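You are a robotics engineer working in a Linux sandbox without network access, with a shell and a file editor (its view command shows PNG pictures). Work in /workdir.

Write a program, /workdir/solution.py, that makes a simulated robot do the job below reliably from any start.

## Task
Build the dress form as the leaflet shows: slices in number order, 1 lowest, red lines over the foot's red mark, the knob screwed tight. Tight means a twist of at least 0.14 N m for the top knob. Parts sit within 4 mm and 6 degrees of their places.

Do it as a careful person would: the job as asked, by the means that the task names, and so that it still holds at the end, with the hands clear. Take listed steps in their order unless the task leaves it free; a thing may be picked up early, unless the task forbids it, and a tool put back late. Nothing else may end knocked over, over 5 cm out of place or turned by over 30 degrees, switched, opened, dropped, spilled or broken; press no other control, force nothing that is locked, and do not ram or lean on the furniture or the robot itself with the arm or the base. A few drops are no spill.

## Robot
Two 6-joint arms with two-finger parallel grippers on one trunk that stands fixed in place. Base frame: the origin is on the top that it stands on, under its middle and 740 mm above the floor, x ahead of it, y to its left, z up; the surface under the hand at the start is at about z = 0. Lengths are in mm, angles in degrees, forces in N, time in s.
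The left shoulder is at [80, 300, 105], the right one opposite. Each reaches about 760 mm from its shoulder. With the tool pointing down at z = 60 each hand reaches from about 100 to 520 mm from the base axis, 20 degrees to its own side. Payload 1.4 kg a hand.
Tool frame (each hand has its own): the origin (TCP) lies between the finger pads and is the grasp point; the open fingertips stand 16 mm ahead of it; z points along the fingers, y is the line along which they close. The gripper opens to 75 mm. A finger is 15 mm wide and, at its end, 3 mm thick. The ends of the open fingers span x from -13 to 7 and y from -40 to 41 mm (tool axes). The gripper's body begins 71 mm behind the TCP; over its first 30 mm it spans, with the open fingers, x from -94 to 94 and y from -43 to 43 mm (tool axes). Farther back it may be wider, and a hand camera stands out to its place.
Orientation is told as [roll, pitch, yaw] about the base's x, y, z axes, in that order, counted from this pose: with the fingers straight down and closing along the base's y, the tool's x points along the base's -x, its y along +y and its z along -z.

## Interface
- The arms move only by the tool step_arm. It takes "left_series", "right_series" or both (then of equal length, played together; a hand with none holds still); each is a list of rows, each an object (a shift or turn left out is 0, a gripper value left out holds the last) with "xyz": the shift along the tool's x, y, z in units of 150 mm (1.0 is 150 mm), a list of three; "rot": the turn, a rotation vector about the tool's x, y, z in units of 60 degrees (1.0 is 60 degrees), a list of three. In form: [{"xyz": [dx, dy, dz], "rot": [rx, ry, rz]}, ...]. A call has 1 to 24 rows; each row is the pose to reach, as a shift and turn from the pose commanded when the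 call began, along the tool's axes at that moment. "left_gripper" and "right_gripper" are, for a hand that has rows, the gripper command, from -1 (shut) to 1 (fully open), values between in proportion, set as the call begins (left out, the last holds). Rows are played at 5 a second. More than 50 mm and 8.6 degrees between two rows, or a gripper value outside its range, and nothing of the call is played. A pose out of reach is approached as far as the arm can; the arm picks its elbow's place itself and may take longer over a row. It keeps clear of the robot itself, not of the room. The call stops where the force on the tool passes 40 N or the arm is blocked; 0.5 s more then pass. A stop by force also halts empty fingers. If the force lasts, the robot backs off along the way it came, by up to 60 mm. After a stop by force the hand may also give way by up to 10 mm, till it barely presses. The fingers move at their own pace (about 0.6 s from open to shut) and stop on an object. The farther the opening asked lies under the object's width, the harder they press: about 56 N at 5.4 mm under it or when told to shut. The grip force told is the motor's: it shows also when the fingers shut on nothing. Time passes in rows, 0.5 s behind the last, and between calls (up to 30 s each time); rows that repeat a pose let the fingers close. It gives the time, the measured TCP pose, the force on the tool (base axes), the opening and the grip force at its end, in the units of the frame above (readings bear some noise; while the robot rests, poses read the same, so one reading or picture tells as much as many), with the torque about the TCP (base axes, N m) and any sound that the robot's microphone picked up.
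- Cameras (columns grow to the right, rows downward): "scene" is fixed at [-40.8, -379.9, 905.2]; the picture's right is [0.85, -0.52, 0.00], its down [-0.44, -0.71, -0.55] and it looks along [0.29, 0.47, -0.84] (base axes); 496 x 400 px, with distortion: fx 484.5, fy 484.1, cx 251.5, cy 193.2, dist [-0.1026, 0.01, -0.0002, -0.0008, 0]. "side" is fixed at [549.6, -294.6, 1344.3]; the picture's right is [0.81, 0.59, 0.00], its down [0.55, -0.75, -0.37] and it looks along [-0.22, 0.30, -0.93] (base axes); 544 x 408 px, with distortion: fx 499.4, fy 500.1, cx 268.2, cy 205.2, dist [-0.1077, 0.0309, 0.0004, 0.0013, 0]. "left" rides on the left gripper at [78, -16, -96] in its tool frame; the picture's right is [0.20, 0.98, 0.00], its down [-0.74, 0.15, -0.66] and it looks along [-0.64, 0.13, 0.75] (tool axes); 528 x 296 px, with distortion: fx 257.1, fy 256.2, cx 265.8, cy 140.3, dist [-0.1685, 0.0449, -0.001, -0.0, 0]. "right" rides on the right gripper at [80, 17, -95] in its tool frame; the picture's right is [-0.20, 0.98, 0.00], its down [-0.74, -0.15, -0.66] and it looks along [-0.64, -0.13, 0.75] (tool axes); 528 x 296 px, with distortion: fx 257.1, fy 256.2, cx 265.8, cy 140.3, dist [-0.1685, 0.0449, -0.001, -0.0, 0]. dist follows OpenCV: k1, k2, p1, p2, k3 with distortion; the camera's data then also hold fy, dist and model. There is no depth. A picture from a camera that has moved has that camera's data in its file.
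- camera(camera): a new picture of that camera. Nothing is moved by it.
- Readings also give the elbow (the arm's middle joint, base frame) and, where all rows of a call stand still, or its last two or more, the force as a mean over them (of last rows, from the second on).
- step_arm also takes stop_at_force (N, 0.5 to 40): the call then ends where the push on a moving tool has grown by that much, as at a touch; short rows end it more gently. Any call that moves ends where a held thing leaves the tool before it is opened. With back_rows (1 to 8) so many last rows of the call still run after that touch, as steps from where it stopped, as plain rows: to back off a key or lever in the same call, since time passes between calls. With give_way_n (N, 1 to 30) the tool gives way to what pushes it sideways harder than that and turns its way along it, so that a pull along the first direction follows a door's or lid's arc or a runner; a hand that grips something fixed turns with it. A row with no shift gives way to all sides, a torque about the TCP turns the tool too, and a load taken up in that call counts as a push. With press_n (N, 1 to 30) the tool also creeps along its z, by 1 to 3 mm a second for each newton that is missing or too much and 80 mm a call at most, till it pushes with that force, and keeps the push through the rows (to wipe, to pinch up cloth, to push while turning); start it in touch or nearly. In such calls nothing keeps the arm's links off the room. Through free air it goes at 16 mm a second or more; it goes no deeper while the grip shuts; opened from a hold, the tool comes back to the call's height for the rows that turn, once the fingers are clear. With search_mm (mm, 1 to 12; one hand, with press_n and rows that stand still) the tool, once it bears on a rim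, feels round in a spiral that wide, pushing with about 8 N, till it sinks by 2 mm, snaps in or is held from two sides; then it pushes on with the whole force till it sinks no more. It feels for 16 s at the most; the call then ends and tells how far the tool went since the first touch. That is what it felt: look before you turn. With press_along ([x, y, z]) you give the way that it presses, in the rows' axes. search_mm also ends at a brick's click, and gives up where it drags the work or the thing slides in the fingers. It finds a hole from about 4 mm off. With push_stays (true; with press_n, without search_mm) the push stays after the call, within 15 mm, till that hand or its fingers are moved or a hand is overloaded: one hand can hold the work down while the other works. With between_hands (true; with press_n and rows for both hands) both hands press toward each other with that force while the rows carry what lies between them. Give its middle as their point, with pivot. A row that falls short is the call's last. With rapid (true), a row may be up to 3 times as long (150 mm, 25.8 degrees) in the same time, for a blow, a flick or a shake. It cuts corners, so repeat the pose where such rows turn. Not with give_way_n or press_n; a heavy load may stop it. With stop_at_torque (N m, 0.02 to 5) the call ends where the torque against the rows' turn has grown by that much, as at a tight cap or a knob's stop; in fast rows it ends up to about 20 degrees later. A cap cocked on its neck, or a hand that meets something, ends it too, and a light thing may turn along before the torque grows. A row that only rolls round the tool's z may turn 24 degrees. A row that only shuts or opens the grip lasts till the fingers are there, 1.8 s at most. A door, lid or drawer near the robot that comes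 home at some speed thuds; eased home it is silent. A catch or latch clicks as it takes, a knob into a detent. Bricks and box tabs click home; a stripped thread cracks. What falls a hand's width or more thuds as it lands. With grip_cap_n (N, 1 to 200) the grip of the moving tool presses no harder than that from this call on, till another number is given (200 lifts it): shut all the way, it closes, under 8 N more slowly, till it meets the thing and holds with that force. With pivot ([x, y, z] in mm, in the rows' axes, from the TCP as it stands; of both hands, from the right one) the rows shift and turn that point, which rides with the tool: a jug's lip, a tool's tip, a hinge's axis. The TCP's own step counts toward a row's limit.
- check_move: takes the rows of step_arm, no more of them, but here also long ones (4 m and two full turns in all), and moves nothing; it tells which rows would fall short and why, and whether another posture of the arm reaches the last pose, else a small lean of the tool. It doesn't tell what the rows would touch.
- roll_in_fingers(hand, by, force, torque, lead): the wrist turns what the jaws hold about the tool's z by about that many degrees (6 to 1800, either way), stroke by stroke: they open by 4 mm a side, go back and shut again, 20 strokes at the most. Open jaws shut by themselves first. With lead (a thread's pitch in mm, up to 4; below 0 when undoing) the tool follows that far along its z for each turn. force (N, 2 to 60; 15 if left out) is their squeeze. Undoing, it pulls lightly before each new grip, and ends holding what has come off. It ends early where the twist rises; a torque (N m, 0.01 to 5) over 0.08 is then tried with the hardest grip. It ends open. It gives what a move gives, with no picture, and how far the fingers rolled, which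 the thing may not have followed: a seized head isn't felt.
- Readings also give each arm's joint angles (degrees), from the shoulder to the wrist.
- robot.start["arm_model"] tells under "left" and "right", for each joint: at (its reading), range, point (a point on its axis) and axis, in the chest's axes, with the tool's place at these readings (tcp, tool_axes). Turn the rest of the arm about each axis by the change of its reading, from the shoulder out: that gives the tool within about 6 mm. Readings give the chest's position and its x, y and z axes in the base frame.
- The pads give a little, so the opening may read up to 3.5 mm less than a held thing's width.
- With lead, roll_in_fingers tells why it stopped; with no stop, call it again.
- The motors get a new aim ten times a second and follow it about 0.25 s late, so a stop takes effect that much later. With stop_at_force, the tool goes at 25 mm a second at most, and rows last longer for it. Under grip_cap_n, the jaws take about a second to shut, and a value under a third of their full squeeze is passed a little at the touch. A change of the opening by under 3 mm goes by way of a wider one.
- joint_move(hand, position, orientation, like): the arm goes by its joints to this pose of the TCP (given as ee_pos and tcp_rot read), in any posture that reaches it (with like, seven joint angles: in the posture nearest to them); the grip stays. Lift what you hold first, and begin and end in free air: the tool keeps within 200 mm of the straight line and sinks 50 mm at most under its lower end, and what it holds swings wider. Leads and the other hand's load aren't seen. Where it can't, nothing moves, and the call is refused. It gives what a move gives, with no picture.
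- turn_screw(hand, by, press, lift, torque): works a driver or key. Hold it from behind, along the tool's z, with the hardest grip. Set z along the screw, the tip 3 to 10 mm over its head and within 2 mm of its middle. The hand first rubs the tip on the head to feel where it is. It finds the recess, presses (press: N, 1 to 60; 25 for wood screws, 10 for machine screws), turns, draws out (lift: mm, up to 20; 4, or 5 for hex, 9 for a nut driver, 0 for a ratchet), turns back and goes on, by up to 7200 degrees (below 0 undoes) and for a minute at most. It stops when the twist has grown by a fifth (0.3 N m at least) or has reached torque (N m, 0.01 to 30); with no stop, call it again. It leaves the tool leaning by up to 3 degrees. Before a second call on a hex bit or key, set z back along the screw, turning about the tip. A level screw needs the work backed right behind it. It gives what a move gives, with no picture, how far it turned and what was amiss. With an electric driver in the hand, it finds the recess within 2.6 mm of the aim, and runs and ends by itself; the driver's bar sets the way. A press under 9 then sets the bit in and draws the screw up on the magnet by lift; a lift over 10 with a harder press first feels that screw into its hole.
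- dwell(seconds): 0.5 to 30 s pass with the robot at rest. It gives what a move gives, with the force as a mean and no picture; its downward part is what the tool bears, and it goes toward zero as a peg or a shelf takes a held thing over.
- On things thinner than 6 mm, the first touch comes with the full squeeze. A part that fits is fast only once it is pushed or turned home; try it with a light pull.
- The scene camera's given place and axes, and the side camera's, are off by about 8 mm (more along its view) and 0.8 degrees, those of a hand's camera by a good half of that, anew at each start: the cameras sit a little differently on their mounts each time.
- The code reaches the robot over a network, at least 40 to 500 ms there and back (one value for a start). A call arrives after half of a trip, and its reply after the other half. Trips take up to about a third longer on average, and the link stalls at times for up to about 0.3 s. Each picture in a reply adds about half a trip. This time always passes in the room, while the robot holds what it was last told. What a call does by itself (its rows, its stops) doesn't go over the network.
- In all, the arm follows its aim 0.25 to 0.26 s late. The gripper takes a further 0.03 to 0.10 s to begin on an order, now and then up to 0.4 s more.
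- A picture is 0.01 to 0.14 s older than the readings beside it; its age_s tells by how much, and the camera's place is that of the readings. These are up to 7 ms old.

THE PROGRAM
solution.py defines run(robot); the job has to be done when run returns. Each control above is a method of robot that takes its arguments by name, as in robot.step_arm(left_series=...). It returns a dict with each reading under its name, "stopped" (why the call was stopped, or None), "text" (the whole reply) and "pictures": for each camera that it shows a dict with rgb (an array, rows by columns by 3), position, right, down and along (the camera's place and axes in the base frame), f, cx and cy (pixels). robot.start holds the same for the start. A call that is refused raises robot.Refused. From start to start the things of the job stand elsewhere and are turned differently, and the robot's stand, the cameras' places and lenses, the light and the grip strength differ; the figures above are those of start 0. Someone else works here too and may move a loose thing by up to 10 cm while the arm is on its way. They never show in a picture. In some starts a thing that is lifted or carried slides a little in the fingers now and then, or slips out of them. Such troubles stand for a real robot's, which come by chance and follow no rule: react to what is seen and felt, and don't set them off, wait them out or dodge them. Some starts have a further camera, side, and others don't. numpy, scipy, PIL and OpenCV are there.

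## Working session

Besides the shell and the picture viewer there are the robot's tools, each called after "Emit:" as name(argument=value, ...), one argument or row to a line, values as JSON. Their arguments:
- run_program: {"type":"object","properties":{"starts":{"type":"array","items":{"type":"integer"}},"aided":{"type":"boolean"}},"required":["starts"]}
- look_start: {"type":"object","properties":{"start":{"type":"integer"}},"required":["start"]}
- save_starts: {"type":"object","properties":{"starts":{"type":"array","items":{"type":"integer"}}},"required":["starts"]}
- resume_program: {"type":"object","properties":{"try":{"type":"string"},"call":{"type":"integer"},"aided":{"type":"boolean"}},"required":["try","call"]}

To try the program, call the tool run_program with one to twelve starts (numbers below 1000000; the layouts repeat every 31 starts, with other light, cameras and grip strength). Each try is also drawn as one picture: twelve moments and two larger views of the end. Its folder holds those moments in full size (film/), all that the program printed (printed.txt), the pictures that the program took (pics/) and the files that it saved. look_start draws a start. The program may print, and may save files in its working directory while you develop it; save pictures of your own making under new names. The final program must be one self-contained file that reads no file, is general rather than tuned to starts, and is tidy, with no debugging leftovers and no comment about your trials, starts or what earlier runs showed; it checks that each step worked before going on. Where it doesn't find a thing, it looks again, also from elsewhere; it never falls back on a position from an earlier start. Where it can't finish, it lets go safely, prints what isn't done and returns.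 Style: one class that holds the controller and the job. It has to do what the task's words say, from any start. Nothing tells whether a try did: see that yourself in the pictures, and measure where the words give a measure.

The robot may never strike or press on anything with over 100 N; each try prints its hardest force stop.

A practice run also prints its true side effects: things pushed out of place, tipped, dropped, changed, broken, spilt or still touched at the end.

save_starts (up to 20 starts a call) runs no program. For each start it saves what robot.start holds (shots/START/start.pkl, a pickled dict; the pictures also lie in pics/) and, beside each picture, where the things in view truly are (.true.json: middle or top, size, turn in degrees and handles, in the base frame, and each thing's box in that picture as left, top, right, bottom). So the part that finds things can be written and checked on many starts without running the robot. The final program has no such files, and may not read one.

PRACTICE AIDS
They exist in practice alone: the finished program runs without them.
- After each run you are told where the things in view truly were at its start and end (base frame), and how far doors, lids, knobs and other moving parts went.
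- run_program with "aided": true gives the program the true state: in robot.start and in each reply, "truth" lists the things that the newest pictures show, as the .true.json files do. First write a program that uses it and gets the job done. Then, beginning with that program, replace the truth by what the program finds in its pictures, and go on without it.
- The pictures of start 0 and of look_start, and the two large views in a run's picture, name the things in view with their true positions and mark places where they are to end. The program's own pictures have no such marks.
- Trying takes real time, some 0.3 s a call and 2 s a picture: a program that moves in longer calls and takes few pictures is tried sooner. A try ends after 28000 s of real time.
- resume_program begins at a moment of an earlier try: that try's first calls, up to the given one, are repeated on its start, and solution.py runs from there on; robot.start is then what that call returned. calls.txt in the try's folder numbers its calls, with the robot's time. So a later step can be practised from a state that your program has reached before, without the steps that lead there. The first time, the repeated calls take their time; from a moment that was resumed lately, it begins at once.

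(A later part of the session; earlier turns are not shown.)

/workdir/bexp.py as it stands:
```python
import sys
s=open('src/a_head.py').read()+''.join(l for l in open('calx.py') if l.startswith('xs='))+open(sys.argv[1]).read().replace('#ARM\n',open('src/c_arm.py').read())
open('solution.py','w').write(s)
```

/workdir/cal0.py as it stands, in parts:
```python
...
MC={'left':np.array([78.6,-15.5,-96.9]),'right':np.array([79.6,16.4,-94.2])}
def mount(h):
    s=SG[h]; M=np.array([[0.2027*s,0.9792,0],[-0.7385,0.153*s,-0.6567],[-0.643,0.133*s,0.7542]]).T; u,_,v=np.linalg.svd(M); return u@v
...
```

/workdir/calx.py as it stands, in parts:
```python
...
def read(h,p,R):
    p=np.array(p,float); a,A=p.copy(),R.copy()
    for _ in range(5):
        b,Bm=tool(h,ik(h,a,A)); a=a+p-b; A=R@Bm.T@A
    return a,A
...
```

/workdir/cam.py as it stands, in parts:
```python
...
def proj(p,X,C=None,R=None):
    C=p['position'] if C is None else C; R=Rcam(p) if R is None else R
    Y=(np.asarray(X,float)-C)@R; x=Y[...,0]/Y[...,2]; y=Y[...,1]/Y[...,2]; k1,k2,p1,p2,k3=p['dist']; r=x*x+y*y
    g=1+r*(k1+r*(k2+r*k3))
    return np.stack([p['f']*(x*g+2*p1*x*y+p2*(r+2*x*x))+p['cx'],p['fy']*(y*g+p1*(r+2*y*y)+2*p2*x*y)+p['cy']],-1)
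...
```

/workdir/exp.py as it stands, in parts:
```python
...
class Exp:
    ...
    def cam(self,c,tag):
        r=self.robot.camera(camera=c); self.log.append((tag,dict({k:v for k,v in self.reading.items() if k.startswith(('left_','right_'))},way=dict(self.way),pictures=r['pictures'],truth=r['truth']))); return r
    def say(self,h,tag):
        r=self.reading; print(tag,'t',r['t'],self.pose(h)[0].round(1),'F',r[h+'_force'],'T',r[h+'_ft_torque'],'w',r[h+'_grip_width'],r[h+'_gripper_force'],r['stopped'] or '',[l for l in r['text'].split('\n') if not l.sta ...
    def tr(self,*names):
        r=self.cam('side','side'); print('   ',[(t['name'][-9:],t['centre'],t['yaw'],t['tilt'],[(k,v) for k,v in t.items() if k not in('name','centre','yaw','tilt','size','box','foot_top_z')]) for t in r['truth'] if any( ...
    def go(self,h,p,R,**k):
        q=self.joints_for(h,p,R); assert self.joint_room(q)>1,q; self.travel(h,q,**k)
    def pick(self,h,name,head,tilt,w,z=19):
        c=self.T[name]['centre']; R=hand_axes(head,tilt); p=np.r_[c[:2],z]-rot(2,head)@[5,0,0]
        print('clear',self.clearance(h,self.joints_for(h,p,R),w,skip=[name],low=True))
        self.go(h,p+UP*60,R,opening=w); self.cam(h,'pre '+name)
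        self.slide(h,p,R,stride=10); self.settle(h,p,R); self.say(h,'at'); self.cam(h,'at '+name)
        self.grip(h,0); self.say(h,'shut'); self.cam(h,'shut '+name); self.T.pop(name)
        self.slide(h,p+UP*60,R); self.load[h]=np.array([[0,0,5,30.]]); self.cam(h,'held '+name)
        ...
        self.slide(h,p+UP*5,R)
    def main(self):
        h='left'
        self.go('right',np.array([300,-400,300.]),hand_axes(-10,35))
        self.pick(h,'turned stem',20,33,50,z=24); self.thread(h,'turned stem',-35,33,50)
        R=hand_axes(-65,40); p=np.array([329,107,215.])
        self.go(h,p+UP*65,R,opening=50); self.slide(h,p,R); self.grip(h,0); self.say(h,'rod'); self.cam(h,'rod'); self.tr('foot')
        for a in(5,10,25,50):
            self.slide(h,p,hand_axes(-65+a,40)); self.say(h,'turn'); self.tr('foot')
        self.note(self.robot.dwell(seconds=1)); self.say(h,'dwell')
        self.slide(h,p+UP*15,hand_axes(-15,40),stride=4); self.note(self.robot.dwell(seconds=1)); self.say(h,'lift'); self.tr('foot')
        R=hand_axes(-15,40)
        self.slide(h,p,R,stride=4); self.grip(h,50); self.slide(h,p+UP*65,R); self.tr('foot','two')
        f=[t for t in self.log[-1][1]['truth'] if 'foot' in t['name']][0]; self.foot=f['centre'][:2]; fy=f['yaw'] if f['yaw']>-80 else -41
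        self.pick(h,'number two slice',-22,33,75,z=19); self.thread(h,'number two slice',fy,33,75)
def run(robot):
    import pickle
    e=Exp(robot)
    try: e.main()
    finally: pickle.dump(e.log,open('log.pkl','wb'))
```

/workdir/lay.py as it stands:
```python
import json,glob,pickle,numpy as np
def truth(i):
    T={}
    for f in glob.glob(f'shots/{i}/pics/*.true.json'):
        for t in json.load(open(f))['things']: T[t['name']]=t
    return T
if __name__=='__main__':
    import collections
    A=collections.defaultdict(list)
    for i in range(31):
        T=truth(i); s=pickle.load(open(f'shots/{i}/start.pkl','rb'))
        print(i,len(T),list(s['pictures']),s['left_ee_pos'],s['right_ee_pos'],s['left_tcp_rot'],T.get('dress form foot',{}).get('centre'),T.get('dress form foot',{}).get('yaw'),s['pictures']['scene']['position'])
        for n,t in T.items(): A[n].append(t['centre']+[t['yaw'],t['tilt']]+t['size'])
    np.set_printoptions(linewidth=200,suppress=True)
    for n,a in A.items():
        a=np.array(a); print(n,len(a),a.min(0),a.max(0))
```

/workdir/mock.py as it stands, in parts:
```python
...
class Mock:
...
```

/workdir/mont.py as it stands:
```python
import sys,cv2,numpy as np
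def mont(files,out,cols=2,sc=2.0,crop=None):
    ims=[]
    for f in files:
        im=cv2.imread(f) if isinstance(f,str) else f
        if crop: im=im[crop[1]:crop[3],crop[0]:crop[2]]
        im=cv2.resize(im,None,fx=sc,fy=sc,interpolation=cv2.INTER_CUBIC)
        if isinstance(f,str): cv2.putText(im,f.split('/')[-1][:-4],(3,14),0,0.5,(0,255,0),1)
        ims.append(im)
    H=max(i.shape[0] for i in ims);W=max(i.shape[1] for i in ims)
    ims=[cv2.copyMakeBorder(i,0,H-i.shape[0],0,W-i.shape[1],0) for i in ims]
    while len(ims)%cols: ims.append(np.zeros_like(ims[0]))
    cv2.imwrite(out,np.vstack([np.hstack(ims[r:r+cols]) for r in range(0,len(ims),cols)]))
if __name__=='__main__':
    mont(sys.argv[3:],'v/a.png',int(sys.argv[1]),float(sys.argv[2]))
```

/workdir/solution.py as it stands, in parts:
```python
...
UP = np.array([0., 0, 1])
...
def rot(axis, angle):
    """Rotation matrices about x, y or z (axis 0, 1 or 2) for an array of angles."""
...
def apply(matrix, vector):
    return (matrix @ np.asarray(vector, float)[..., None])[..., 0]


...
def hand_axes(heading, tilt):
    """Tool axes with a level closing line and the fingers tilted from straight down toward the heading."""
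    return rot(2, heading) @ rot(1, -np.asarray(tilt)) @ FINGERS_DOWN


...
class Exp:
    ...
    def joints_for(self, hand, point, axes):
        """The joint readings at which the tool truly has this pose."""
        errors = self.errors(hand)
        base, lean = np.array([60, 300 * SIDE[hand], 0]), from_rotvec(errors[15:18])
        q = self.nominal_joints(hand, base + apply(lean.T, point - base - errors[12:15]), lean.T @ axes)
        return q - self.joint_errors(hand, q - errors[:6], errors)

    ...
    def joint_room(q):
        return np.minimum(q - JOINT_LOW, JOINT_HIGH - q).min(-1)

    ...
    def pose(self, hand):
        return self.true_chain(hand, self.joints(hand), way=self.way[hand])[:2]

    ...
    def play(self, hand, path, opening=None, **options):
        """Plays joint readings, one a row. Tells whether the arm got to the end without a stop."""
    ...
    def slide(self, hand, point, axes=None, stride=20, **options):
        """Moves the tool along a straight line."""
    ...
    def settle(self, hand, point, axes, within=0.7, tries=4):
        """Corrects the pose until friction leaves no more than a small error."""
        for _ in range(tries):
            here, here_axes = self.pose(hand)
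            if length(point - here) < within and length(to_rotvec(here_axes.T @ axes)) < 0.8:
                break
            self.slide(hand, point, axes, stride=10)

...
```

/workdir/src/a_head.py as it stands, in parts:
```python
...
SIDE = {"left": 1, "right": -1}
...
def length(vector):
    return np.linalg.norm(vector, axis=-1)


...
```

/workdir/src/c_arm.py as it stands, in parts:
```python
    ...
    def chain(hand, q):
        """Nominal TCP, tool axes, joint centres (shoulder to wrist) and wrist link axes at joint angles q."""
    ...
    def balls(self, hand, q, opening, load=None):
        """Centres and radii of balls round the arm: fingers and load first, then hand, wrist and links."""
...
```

View /workdir/v/b.png

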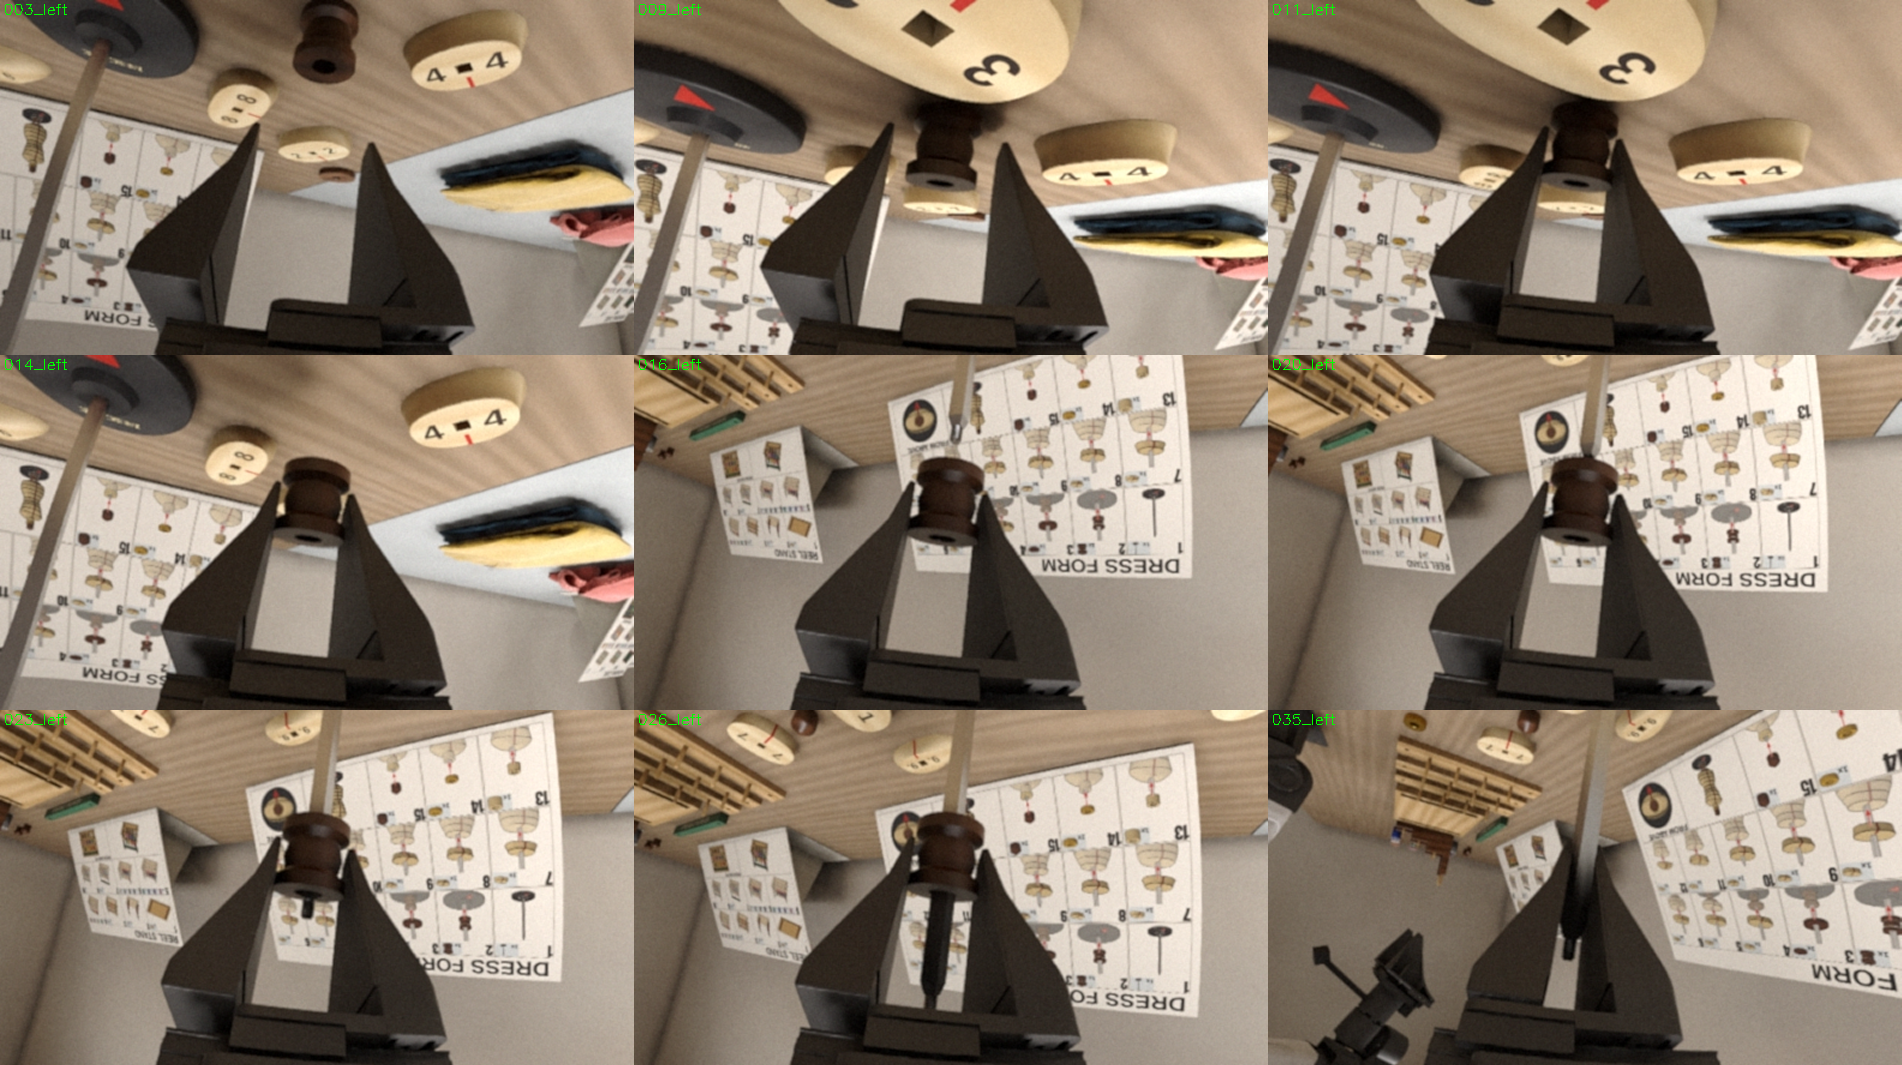

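View /workdir/v/a.png

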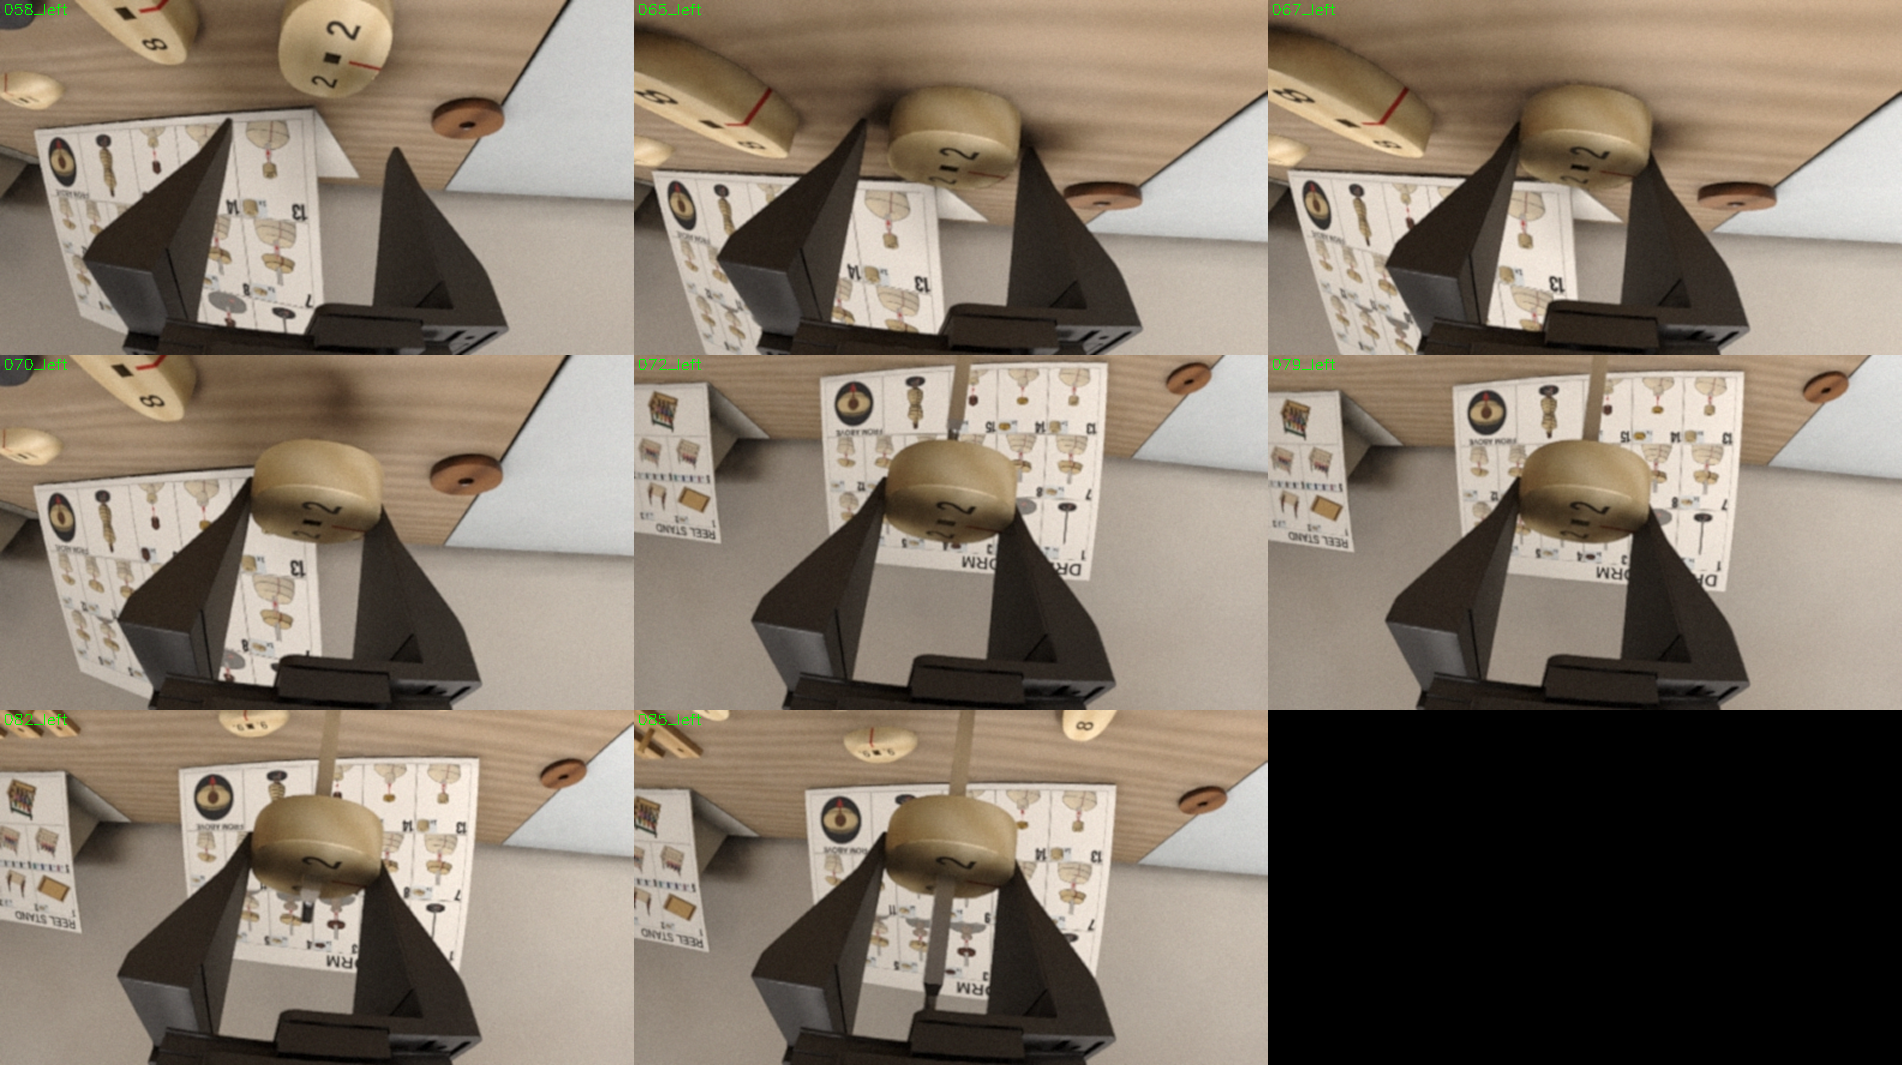

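```bash
cd /workdir; python3 - <<'E'
s=open('exp.py').read()
a=s.index('    def main(self):'); b=s.index('def run(robot)')
new='''    def arc(self,h,c,a0,a1,tilt,dz=0,hold=0,**k):
        n=int(abs(a1-a0)/7)+1; A=np.linspace(a0,a1,n+1); Z=np.linspace(0,dz,n+1)
        P=c-apply(rot(2,A),[5,0,0])+Z[:,None]*UP
        path=self.joints_for(h,P,hand_axes(A,tilt))
        assert self.joint_room(path).min()>0,path
        return self.play(h,np.vstack([path[:1]]*hold+[path[1:]]),**k)
    def main(self):
        h='left'; t=36
        self.go('right',np.array([250,-450,300.]),hand_axes(-20,35))
        self.pick(h,'top knob',-53,t,45,z=17)
        c=np.array([*self.foot,278.]); a0,a1=5,-75
        self.go(h,c-rot(2,a0)@[5,0,0]+UP*10,hand_axes(a0,t)); self.cam(h,'high knob')
        p=c-rot(2,a0)@[5,0,0]; self.slide(h,p,hand_axes(a0,t)); self.settle(h,p,hand_axes(a0,t)); self.say(h,'over')
        for z in(268,264,260,256):
            p[2]=z; self.slide(h,p,hand_axes(a0,t),stride=2,stop_at_force=6); self.say(h,'down'); self.tr('knob','foot')
        self.cam(h,'on knob')
        for k in range(8):
            c[2]=self.pose(h)[0][2]-2
            self.arc(h,c,a0,a1,t,hold=5,opening=0,grip_cap_n=25); self.say(h,'turn'); self.tr('knob','foot')
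            c[2]=self.pose(h)[0][2]
            self.arc(h,c,a1,a0,t,hold=4,opening=42)
        self.tr('knob','foot'); self.cam(h,'end knob')
'''
s=s[:a]+new+s[b:]
s=s.replace("""    def say(self,h,tag):
        r=self.reading; print(tag,'t',r['t'],""","""    def say(self,h,tag):
        r=self.reading; print(tag,""").replace("not l.startswith(('left_','right_','t:','chest','left joints'))","not l.startswith(('left_','right_','t:','chest','left joints','truth','right joints'))")
open('exp.py','w').write(s)
E
python3 bexp.py exp.py; python3 -c "
import solution,mock
solution.run(mock.Mock(0))" | cut -c1-200 | tail -12
```

```text
clear 12.606446848457448
at [346. -85.  17.] F [0.7, -0.5, 0.5] T [-0.01, 0.01, 0.0] w 45.0 0.1  ['']
shut [346. -85.  17.] F [0.7, -0.5, 0.5] T [-0.01, 0.01, 0.0] w 0.0 0.1  ['']Traceback (most recent call last):
  File "<string>", line 3, in <module>
    solution.run(mock.Mock(0))
    ~~~~~~~~~~~~^^^^^^^^^^^^^^
  File "/workdir/solution.py", line 389, in run
    try: e.main()
         ~~~~~~^^
  File "/workdir/solution.py", line 375, in main
    self.go(h,c-rot(2,a0)@[5,0,0]+UP*10,hand_axes(a0,t)); self.cam(h,'high knob')
    ~~~~~~~^^^^^^^^^^^^^^^^^^^^^^^^^^^^^^^^^^^^^^^^^^^^^
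  File "/workdir/solution.py", line 349, in go
    q=self.joints_for(h,p,R); assert self.joint_room(q)>1,q; self.travel(h,q,**k)
                                     ^^^^^^^^^^^^^^^^^^^^
AssertionError: [ 43.28465568   7.58344883  60.10164965  88.68340262 117.2270426
  43.1550646 ]
```

```bash
cd /workdir; sed -i "s/h='left'; t=36/h='left'; t=38/; s/a0,a1=5,-75/a0,a1=0,-70/; s/+UP\*10,hand_axes(a0,t))/+UP*4,hand_axes(a0,t))/" exp.py; python3 bexp.py exp.py; python3 -c "
import solution,mock
solution.run(mock.Mock(0))" | cut -c1-200 | tail -12
```

```text
    [('form foot', [329.0, 107.0, 125.0], -91.0, 0, []), ('top knob', [349.0, -89.0, 14.0], -45.0, 0, [])]
turn [327.  111.3 247.4] F [0.7, -0.5, 0.5] T [-0.01, 0.01, 0.0] w 0.0 0.1  ['']
    [('form foot', [329.0, 107.0, 125.0], -91.0, 0, []), ('top knob', [349.0, -89.0, 14.0], -45.0, 0, [])]
turn [327.  111.3 245.2] F [0.7, -0.5, 0.5] T [-0.01, 0.01, 0.0] w 0.0 0.1  ['']
    [('form foot', [329.0, 107.0, 125.0], -91.0, 0, []), ('top knob', [349.0, -89.0, 14.0], -45.0, 0, [])]
turn [327.  111.3 243. ] F [0.7, -0.5, 0.5] T [-0.01, 0.01, 0.0] w 0.0 0.1  ['']
    [('form foot', [329.0, 107.0, 125.0], -91.0, 0, []), ('top knob', [349.0, -89.0, 14.0], -45.0, 0, [])]
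turn [327.  111.3 240.9] F [0.7, -0.5, 0.5] T [-0.01, 0.01, 0.0] w 0.0 0.1  ['']
    [('form foot', [329.0, 107.0, 125.0], -91.0, 0, []), ('top knob', [349.0, -89.0, 14.0], -45.0, 0, [])]
turn [327.  111.3 238.7] F [0.7, -0.5, 0.5] T [-0.01, 0.01, 0.0] w 0.0 0.1  ['']
    [('form foot', [329.0, 107.0, 125.0], -91.0, 0, []), ('top knob', [349.0, -89.0, 14.0], -45.0, 0, [])]
    [('form foot', [329.0, 107.0, 125.0], -91.0, 0, []), ('top knob', [349.0, -89.0, 14.0], -45.0, 0, [])]
```

Emit:
run_program(
  starts=[0],
  aided=true,
)

```text
start 0: the program ran to its end; ended at 94 s after 51 calls; force stops 0; side effects: none; picture: runs/009_start0/film.png
truly, at the start (base frame, mm): dress form foot middle [329.0, 107.0, 125.0], turned -91.0 degrees; turned stem middle [259.0, 219.0, 16.0], turned 3.0 degrees; hem plate middle [509.0, 387.0, 5.0], turned -16.0 degrees; number one slice middle [342.0, -16.0, 9.0], turned 0.0 degrees; number two slice middle [419.0, 298.0, 9.0], turned 158.0 degrees; number three slice middle [192.0, 178.0, 9.0], turned -101.0 degrees; number four slice middle [226.0, 289.0, 9.0], turned 158.0 degrees; number five slice middle [232.0, -55.0, 9.0], turned 76.0 degrees; number six slice middle [108.0, 26.0, 9.0], turned 114.0 degrees; number seven slice middle [348.0, -162.0, 9.0], turned -170.0 degrees; number eight slice middle [373.0, 205.0, 9.0], turned 179.0 degrees; number nine slice middle [446.0, -1.0, 9.0], turned -84.0 degrees; pale neck middle [258.0, 24.0, 9.0], turned 86.0 degrees; brass collar middle [229.0, -201.0, 5.0], turned 144.0 degrees; top knob middle [349.0, -89.0, 14.0], turned -45.0 degrees; peg rail middle [330.0, -276.0, 22.0], turned 0.0 degrees
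truly, at the end (base frame, mm): dress form foot middle [329.0, 107.0, 125.0], turned -91.0 degrees; turned stem middle [259.0, 219.0, 16.0], turned 3.0 degrees; hem plate middle [509.0, 387.0, 5.0], turned -16.0 degrees; number one slice middle [342.0, -16.0, 9.0], turned 0.0 degrees; number two slice middle [419.0, 298.0, 9.0], turned 158.0 degrees; number three slice middle [192.0, 178.0, 9.0], turned -101.0 degrees; number four slice middle [226.0, 289.0, 9.0], turned 158.0 degrees; number five slice middle [232.0, -55.0, 9.0], turned 76.0 degrees; number six slice middle [108.0, 26.0, 9.0], turned 114.0 degrees; number seven slice middle [348.0, -162.0, 9.0], turned -170.0 degrees; number eight slice middle [373.0, 205.0, 9.0], turned 179.0 degrees; number nine slice middle [446.0, -1.0, 9.0], turned -84.0 degrees; pale neck middle [258.0, 24.0, 9.0], turned 86.0 degrees; brass collar middle [229.0, -201.0, 5.0], turned 144.0 degrees; top knob middle [329.0, 107.0, 259.0], turned 174.0 degrees; peg rail middle [330.0, -412.0, 22.0], turned 0.0 degrees
.3 265.1] F [0.7, -1.2, 1.2] T [0.02, 0.03, 0.03] w 24.4 56.1  []
    [('form foot', [329.0, 107.0, 125.0], -91.0, 0, []), ('top knob', [329.0, 108.0, 263.0], 9.0, 0, [])]
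down [324.3 106.8 262.3] F [0.8, -1.7, 4.0] T [0.16, 0.15, 0.02] w 24.4 56.4  []
    [('form foot', [329.0, 107.0, 125.0], -91.0, 0, []), ('top knob', [329.0, 107.0, 261.0], 9.0, 0, [])]
down [324.4 107.  262.4] F [-0.6, 1.7, -1.3] T [-0.06, -0.13, -0.02] w 24.4 56.1 stopped in row 4 (left hand): the force on the tool changed by as much as was asked; the commanded pose now lies on the row's line, as far along as the tool got ["stopped in row 4 (left hand): the force on the tool changed by as much as was asked; the commanded pose now lies on the row's line, as far along as the tool got"]
    [('form foot', [329.0, 107.0, 125.0], -91.0, 0, []), ('top knob', [329.0, 107.0, 261.0], 9.0, 0, [])]
turn [328.7 112.6 262.7] F [-3.6, 0.7, -2.0] T [0.02, -0.02, 0.08] w 24.8 24.1  []
    [('form foot', [329.0, 107.0, 125.0], -91.0, 0, []), ('top knob', [329.0, 107.0, 261.0], -61.0, 0, [])]
turn [327.9 111.2 257.3] F [-0.6, -0.3, 0.0] T [-0.13, 0.1, 0.05] w 25.2 22.2  []
    [('form foot', [329.0, 107.0, 125.0], -91.0, 0, []), ('top knob', [329.0, 107.0, 260.0], -130.0, 0, [])]
turn [327.9 112.3 256.3] F [1.9, 0.6, 2.8] T [0.01, 0.16, 0.07] w 25.2 21.8  []
    [('form foot', [329.0, 107.0, 125.0], -91.0, 0, []), ('top knob', [329.0, 107.0, 260.0], 160.0, 0, [])]
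turn [327.8 111.6 254.6] F [-1.7, 1.8, -0.3] T [-0.06, 0.18, 0.01] w 25.2 22.1  []
    [('form foot', [329.0, 107.0, 125.0], -91.0, 0, []), ('top knob', [329.0, 107.0, 260.0], 90.0, 0, [])]
turn [329.  111.9 251.6] F [-1.4, 0.4, -0.1] T [0.07, 0.0, 0.07] w 25.2 21.9  []
    [('form foot', [329.0, 107.0, 125.0], -91.0, 0, []), ('top knob', [329.0, 107.0, 260.0], 21.0, 0, [])]
turn [328.5 112.4 250.2] F [-3.0, 0.8, -0.2] T [0.0, -0.02, 0.04] w 25.2 22.2  []
    [('form foot', [329.0, 107.0, 125.0], -91.0, 0, []), ('top knob', [329.0, 107.0, 260.0], -48.0, 0, [])]
turn [328.3 112.3 248.2] F [-1.9, 0.8, -0.3] T [-0.02, -0.05, 0.02] w 25.2 21.2  []
    [('form foot', [329.0, 107.0, 125.0], -91.0, 0, []), ('top knob', [329.0, 107.0, 259.0], -117.0, 0, [])]
turn [327.6 112.2 245.9] F [3.1, 0.8, 1.7] T [-0.04, 0.0, -0.03] w 24.8 20.4  []
    [('form foot', [329.0, 107.0, 125.0], -91.0, 0, []), ('top knob', [329.0, 107.0, 259.0], 174.0, 0, [])]
    [('form foot', [329.0, 107.0, 125.0], -91.0, 0, []), ('top knob', [329.0, 107.0, 259.0], 174.0, 0, [])]
```

```bash
cd /workdir
python3 - <<'E'
import pickle,numpy as np,cv2
from mont import mont
from cam import *
np.set_printoptions(precision=0,suppress=True,linewidth=200)
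L=pickle.load(open('runs/006_start0/log.pkl','rb'))
G=[(list(e['pictures'])[0],e) for t,e in L if t=='grip']
print([(h,e[h+'_grip_width']) for h,e in G])
mont([np.ascontiguousarray(e['pictures'][h]['rgb'][...,::-1]) for h,e in G],'v/a.png',3,1.0)
L=pickle.load(open('runs/005_start0/log.pkl','rb'))
G=[(list(e['pictures'])[0],e) for t,e in L if t=='cal']
for h,e in G[:20]: print(h,np.array(e[h+'_joint angles'])[[0,1,3,4,5,6]],np.array(e['pictures'][h]['position']),np.array(e['pictures'][h]['along'])*100)
mont([np.ascontiguousarray(e['pictures'][h]['rgb'][...,::-1]) for h,e in G[:20]],'v/b.png',4,0.8)
E
```

```text
[('right', 75.1), ('right', 75.1), ('right', 75.1), ('right', 75.1), ('right', 75.1), ('right', 75.1), ('right', 75.1)]
left [ 44. -26. 103.  56.  69. 107.] [137.  41. 425.] [ 51. -13. -85.]
left [ 31.  -1.  75.  77.  71. 110.] [280.  17. 426.] [ 26.  18. -95.]
left [48. -3. 75. 75. 74. 96.] [158. -13. 431.] [ 51.   1. -86.]
left [ 34.   1.  67.  76.  64. 107.] [251.  12. 477.] [ 35.  -0. -94.]
left [-14.  -7.  84.  84.  38. 100.] [339. 236. 470.] [ 14. -18. -97.]
left [ 13. -12.  88.  83.  33. 101.] [254. 129. 481.] [  2. -31. -95.]
left [ 17.   5.  69.  82.  46. 100.] [322.  82. 468.] [ 14. -13. -98.]
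left [ 20. -16.  88.  79.  66.  96.] [222.  91. 428.] [ 36.  14. -92.]
left [ 47. -14.  86.  75.  74. 102.] [142.  19. 425.] [ 46.   6. -89.]
left [ 25.  -3.  72.  81.  70. 106.] [282.  51. 448.] [ 28.  18. -94.]
left [15. -7. 77. 83. 40. 87.] [233. 115. 490.] [ 30. -26. -92.]
left [ 41. -20.  87.  82.  68.  87.] [106.  72. 431.] [ 50.  -3. -86.]
left [ 40.  -7.  74.  82.  72. 110.] [203.  18. 458.] [ 32.  13. -94.]
left [ 32. -28.  91.  71.  53. 106.] [130. 102. 498.] [ 42. -24. -88.]
left [ -6. -18.  94.  81.  33.  79.] [234. 193. 459.] [ 38. -23. -90.]
left [ 29. -18.  91.  71.  62. 112.] [219.  64. 452.] [ 28.  -1. -96.]
left [ 32. -14.  83.  73.  69. 113.] [224.  50. 466.] [ 34.   6. -94.]
left [ 38. -19.  96.  70.  55. 104.] [162.  52. 440.] [ 25. -13. -96.]
left [-11. -26. 106.  75.  22. 109.] [258. 230. 472.] [ 14. -47. -87.]
left [ 40. -20.  93.  74.  81. 113.] [190.  41. 414.] [ 38.  22. -90.]
```

View /workdir/v/a.png

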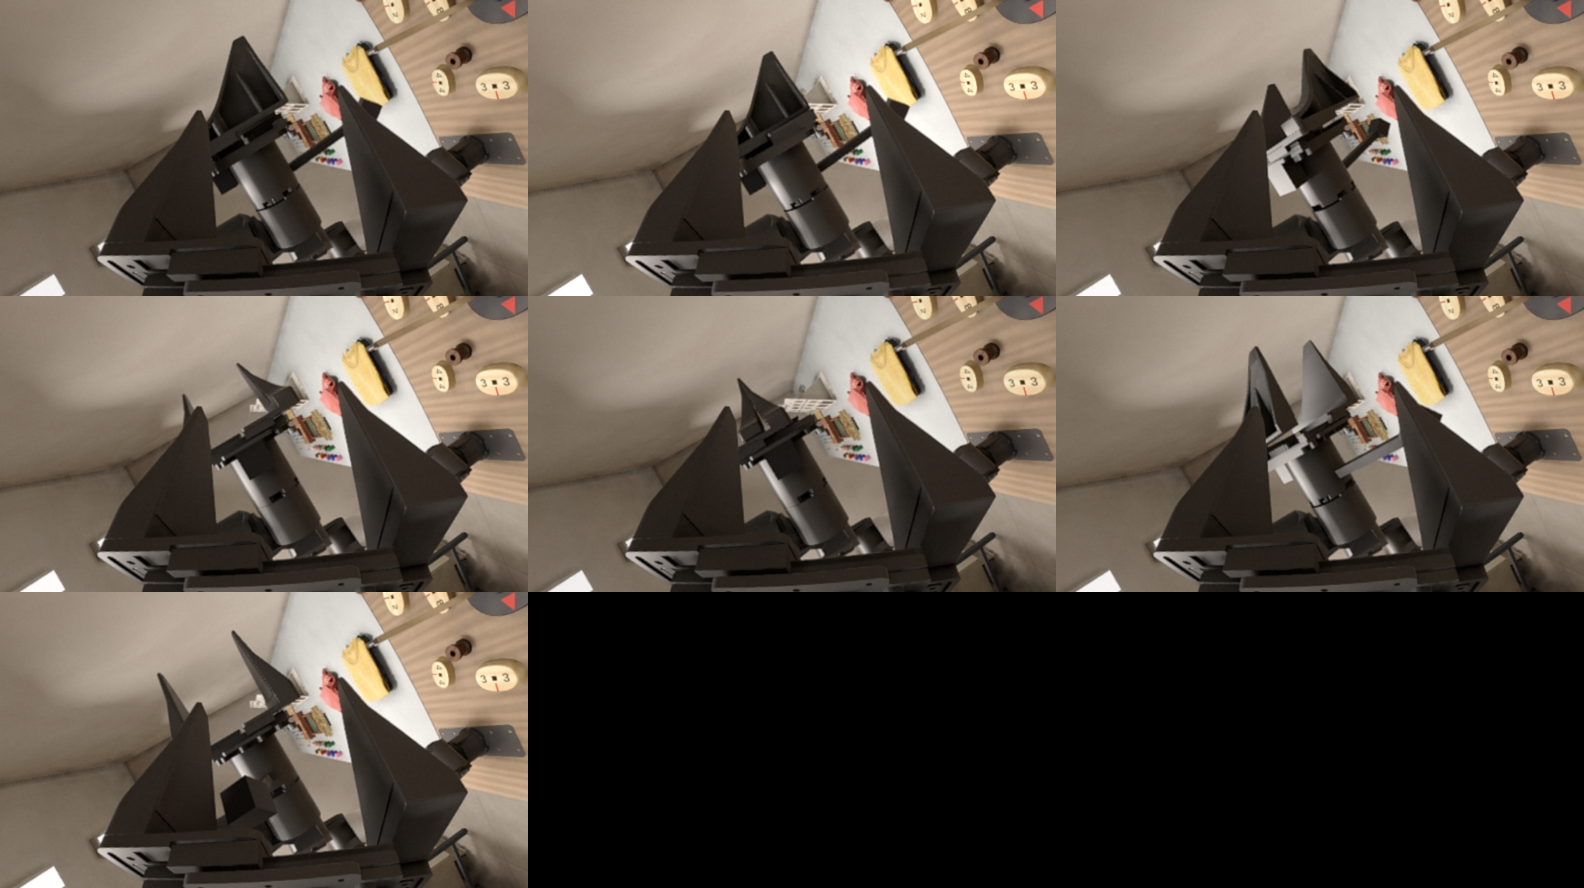

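View /workdir/v/b.png

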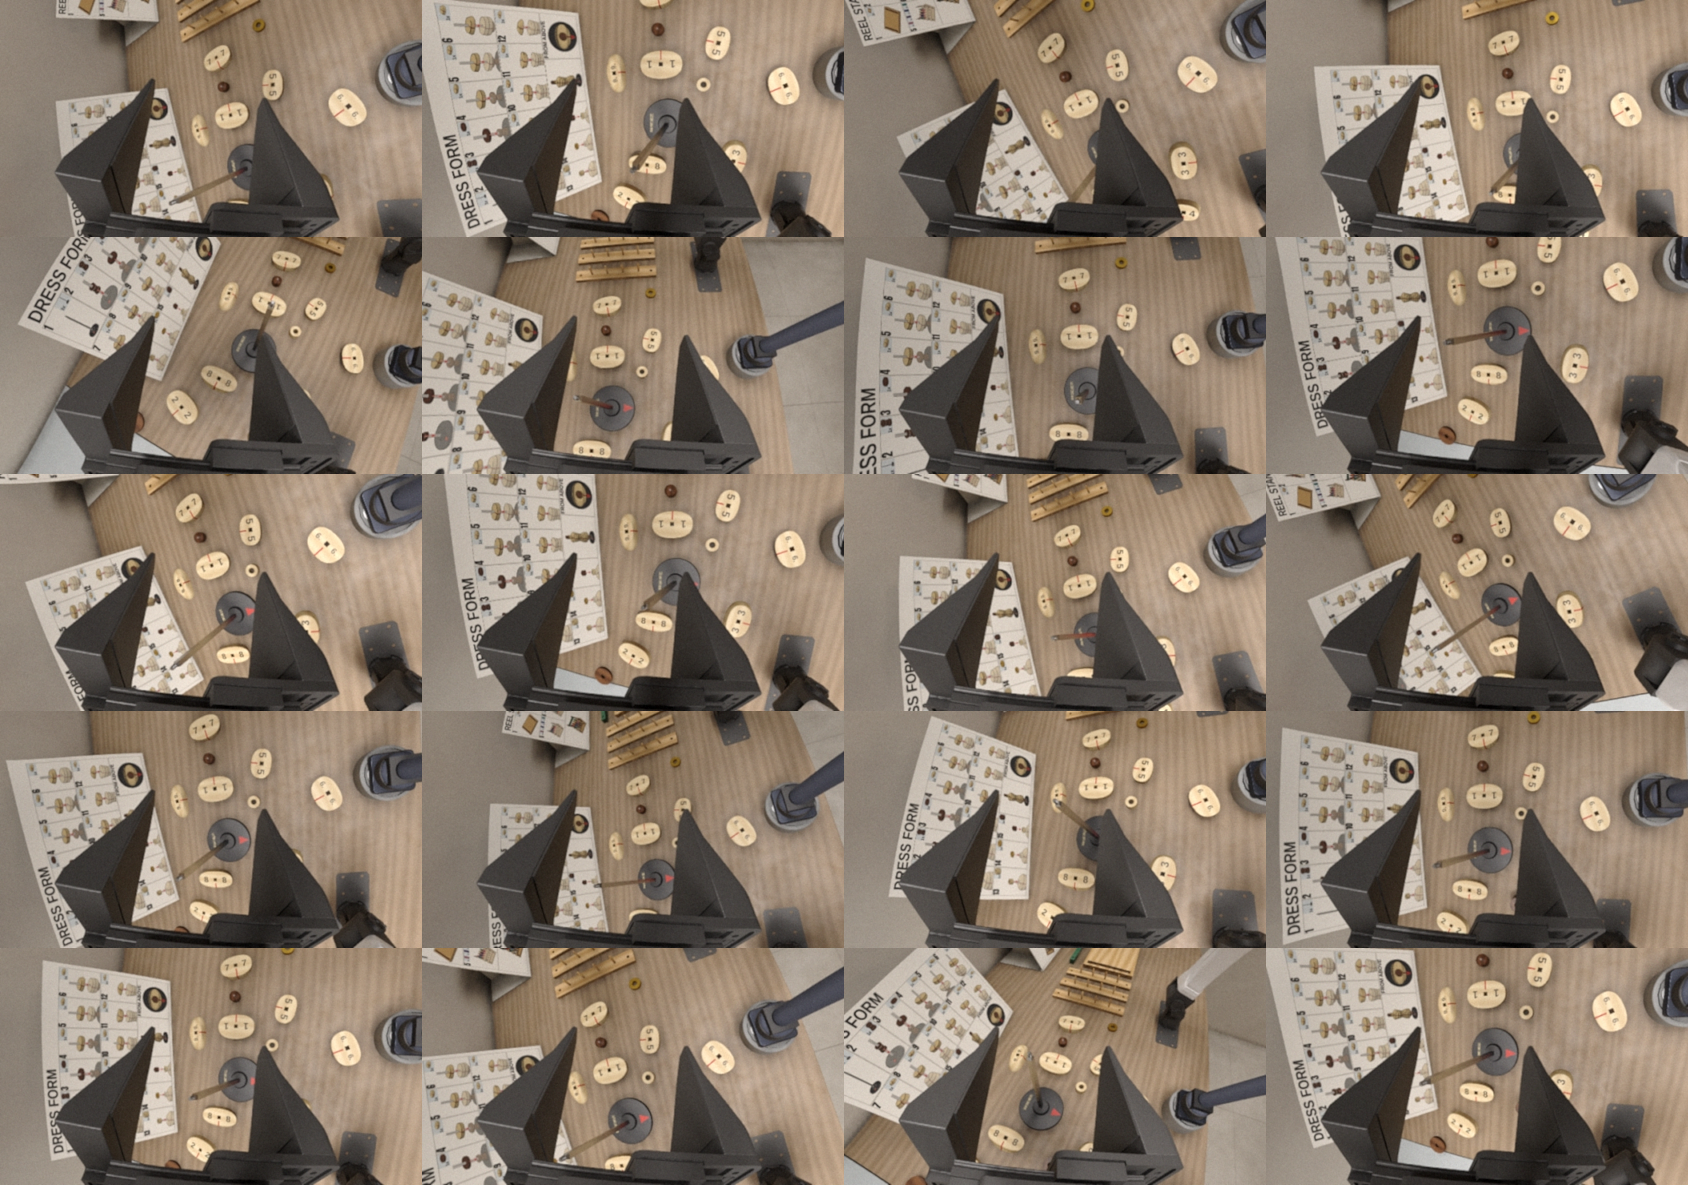

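```bash
cd /workdir; cat > cov.py <<'E'
import numpy as np,pickle,sys
exec(open('src/a_head.py').read())
exec('class A:\n'+open('src/c_arm.py').read())
from lay import truth
from cal0 import mount,MC
from cam import proj
pic=pickle.load(open('shots/0/start.pkl','rb'))['pictures']['left']
a=A(); a.errors=lambda h:np.zeros(36)
def mirror(q,h): return np.array(q,float)
S=[[45,-10,85,80,60,100],[25,5,65,82,45,95],[0,-12,90,80,45,105],[-25,5,70,80,40,100],[-50,-10,85,80,45,95],
   [-40,5,70,80,130,-100],[-10,-10,85,80,135,-100],[15,5,65,82,135,-95],[40,-5,80,80,135,-105],[55,10,65,82,130,-100]]
cams=[]
for h in SIDE:
    for q in S:
        q=np.array(q,float); p,R,_,_=a.chain(h,q); C=p+R@MC[h]; Rc=R@mount(h); B,r=a.balls(h,q,0)
        if h=='left': print(q,C.round(),Rc[:,2].round(2),'low',(B[:-3,2]-r[:-3]).min().round(),'pole',(length(B[:,:2]-[-5,0])-r-40).min().round(),'miny',(B[:,1]-r).min().round())
        cams.append((h,C,Rc,B,r))
def vis(X):
    n={h:0 for h in SIDE}
    for h,C,Rc,B,r in cams:
        Y=(X-C)@Rc; uv=proj(pic,X,C,Rc); d=(X-C)/length(X-C)[...,None]
        k=length(B-C)>60; t=np.maximum(d@(B[k]-C).T,0); miss=length(C+t[...,None]*d[...,None,:]-B[k])-r[k]
        n[h]=n[h]+((Y[...,2]>0)&(uv>15).all(-1)&(uv<[513,281]).all(-1)&(miss.min(-1)>5)&(length(X-C)<580)&(Y[...,2]>0.6*length(X-C)))
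    return n
X=np.stack(np.meshgrid(np.arange(50,651,50),np.arange(-500,851,50),[17.],indexing='ij'),-1)[:,:,0]
n=vis(X)
for row,row2 in zip(n['left'][::-1],n['right'][::-1]): print(' '.join('%d/%d'%(a,b) for a,b in zip(row[::-1],row2[::-1])))
P=np.array([t['centre'][:2]+[17] for i in range(31) for k,t in truth(i).items() if 'rail' not in k]); n=vis(P); print(np.bincount(n['left']+n['right']))
E
python3 cov.py
```

```text
[ 45. -10.  85.  80.  60. 100.] [147.  19. 434.] [ 0.24 -0.02 -0.97] low 271.0 pole 89.0 miny -2.0
[25.  5. 65. 82. 45. 95.] [269.  54. 487.] [ 0.23 -0.2  -0.95] low 273.0 pole 200.0 miny 9.0
[  0. -12.  90.  80.  45. 105.] [311. 170. 451.] [ 0.08 -0.12 -0.99] low 270.0 pole 202.0 miny 136.0
[-25.   5.  70.  80.  40. 100.] [395. 314. 479.] [ 0.24 -0.09 -0.97] low 273.0 pole 235.0 miny 258.0
[-50. -10.  85.  80.  45.  95.] [314. 393. 463.] [ 0.22  0.13 -0.97] low 271.0 pole 184.0 miny 220.0
[ -40.    5.   70.   80.  130. -100.] [193. 593. 449.] [ 0.35  0.27 -0.9 ] low 273.0 pole 242.0 miny 268.0
[ -10.  -10.   85.   80.  135. -100.] [249. 472. 456.] [ 0.42  0.14 -0.9 ] low 271.0 pole 198.0 miny 236.0
[ 15.   5.  65.  82. 135. -95.] [352. 363. 474.] [ 0.53 -0.07 -0.84] low 273.0 pole 208.0 miny 170.0
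[  40.   -5.   80.   80.  135. -105.] [338. 244. 463.] [ 0.34 -0.2  -0.92] low 273.0 pole 190.0 miny 68.0
[  55.   10.   65.   82.  130. -100.] [352. 125. 445.] [ 0.22 -0.34 -0.91] low 271.0 pole 144.0 miny -40.0
0/0 0/0 0/0 0/0 0/0 0/0 2/0 3/0 3/0 2/0 4/0 3/0 3/0 3/0 3/0 3/1 3/1 2/2 1/3 1/4 0/3 0/3 0/3 0/3 0/4 0/2 0/3 0/3
0/0 0/0 0/0 0/0 0/0 2/0 4/0 3/0 2/0 3/0 4/0 4/0 3/0 3/0 3/1 4/1 4/2 3/3 2/4 1/4 1/3 0/3 0/3 0/4 0/4 0/4 0/3 0/4
0/0 0/0 0/0 1/0 2/0 2/0 3/0 2/0 2/0 3/0 4/0 3/0 3/0 1/1 3/1 3/2 3/3 4/4 3/4 2/3 1/3 1/2 0/3 0/3 0/4 0/3 0/2 0/2
0/0 1/0 1/0 2/0 2/0 2/0 2/0 2/0 2/0 3/0 3/0 3/0 3/0 4/1 4/3 3/3 3/3 3/3 3/3 3/3 3/4 1/4 0/3 0/3 0/3 0/3 0/2 0/2
1/0 1/0 1/0 2/0 2/0 0/0 1/0 1/0 2/0 2/0 3/0 3/0 3/1 3/2 4/2 4/3 4/2 3/3 2/4 3/4 2/4 2/5 0/3 0/4 0/3 0/2 0/2 0/1
1/0 1/0 2/0 1/0 1/0 1/0 1/0 2/0 2/0 2/0 4/0 4/0 5/2 3/2 3/2 3/2 4/2 2/2 2/4 2/4 2/3 2/4 2/5 0/4 0/4 0/2 0/2 0/2
1/0 1/0 1/0 1/0 1/0 1/0 2/0 3/0 2/0 2/0 4/0 4/1 5/2 3/2 3/2 3/2 3/2 2/2 2/3 2/3 2/3 2/3 2/5 1/4 0/4 0/2 0/2 0/3
1/0 1/0 0/0 1/0 1/0 1/0 3/0 3/0 3/0 2/0 3/0 4/0 5/2 4/2 3/3 3/3 3/3 3/3 3/3 3/3 3/3 2/5 2/5 0/4 0/3 0/2 0/3 0/4
1/0 1/0 1/0 2/0 2/0 2/0 3/0 3/0 4/0 4/0 4/0 4/0 5/1 5/2 4/3 5/3 4/2 3/3 2/4 3/5 3/4 2/5 1/5 0/4 0/5 0/4 0/4 0/3
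1/0 1/0 1/0 2/0 2/0 2/0 2/0 2/0 2/0 3/0 4/0 2/0 5/1 5/2 5/3 5/3 3/3 2/2 3/3 3/5 3/5 2/6 1/4 0/4 0/4 0/3 0/2 0/2
0/0 1/0 1/0 1/0 2/0 2/0 2/0 2/0 2/0 2/0 3/0 4/0 5/0 6/1 6/3 5/3 3/3 3/3 3/3 3/5 3/6 1/7 0/5 0/4 0/2 0/2 0/2 0/2
0/0 0/0 1/0 1/0 2/0 2/0 2/0 2/0 2/0 1/0 1/0 2/0 5/0 5/1 5/2 4/3 3/3 3/3 3/3 3/4 2/5 1/5 0/5 0/2 0/2 0/1 0/2 0/2
0/0 0/0 0/0 1/0 1/0 2/0 2/0 1/0 0/0 0/0 0/0 1/0 4/0 4/1 3/1 3/3 3/3 3/3 3/3 3/3 1/3 1/4 0/4 0/1 0/0 0/0 0/0 0/1
[  1   8  24  38  35  98 143  85  27   9]
```

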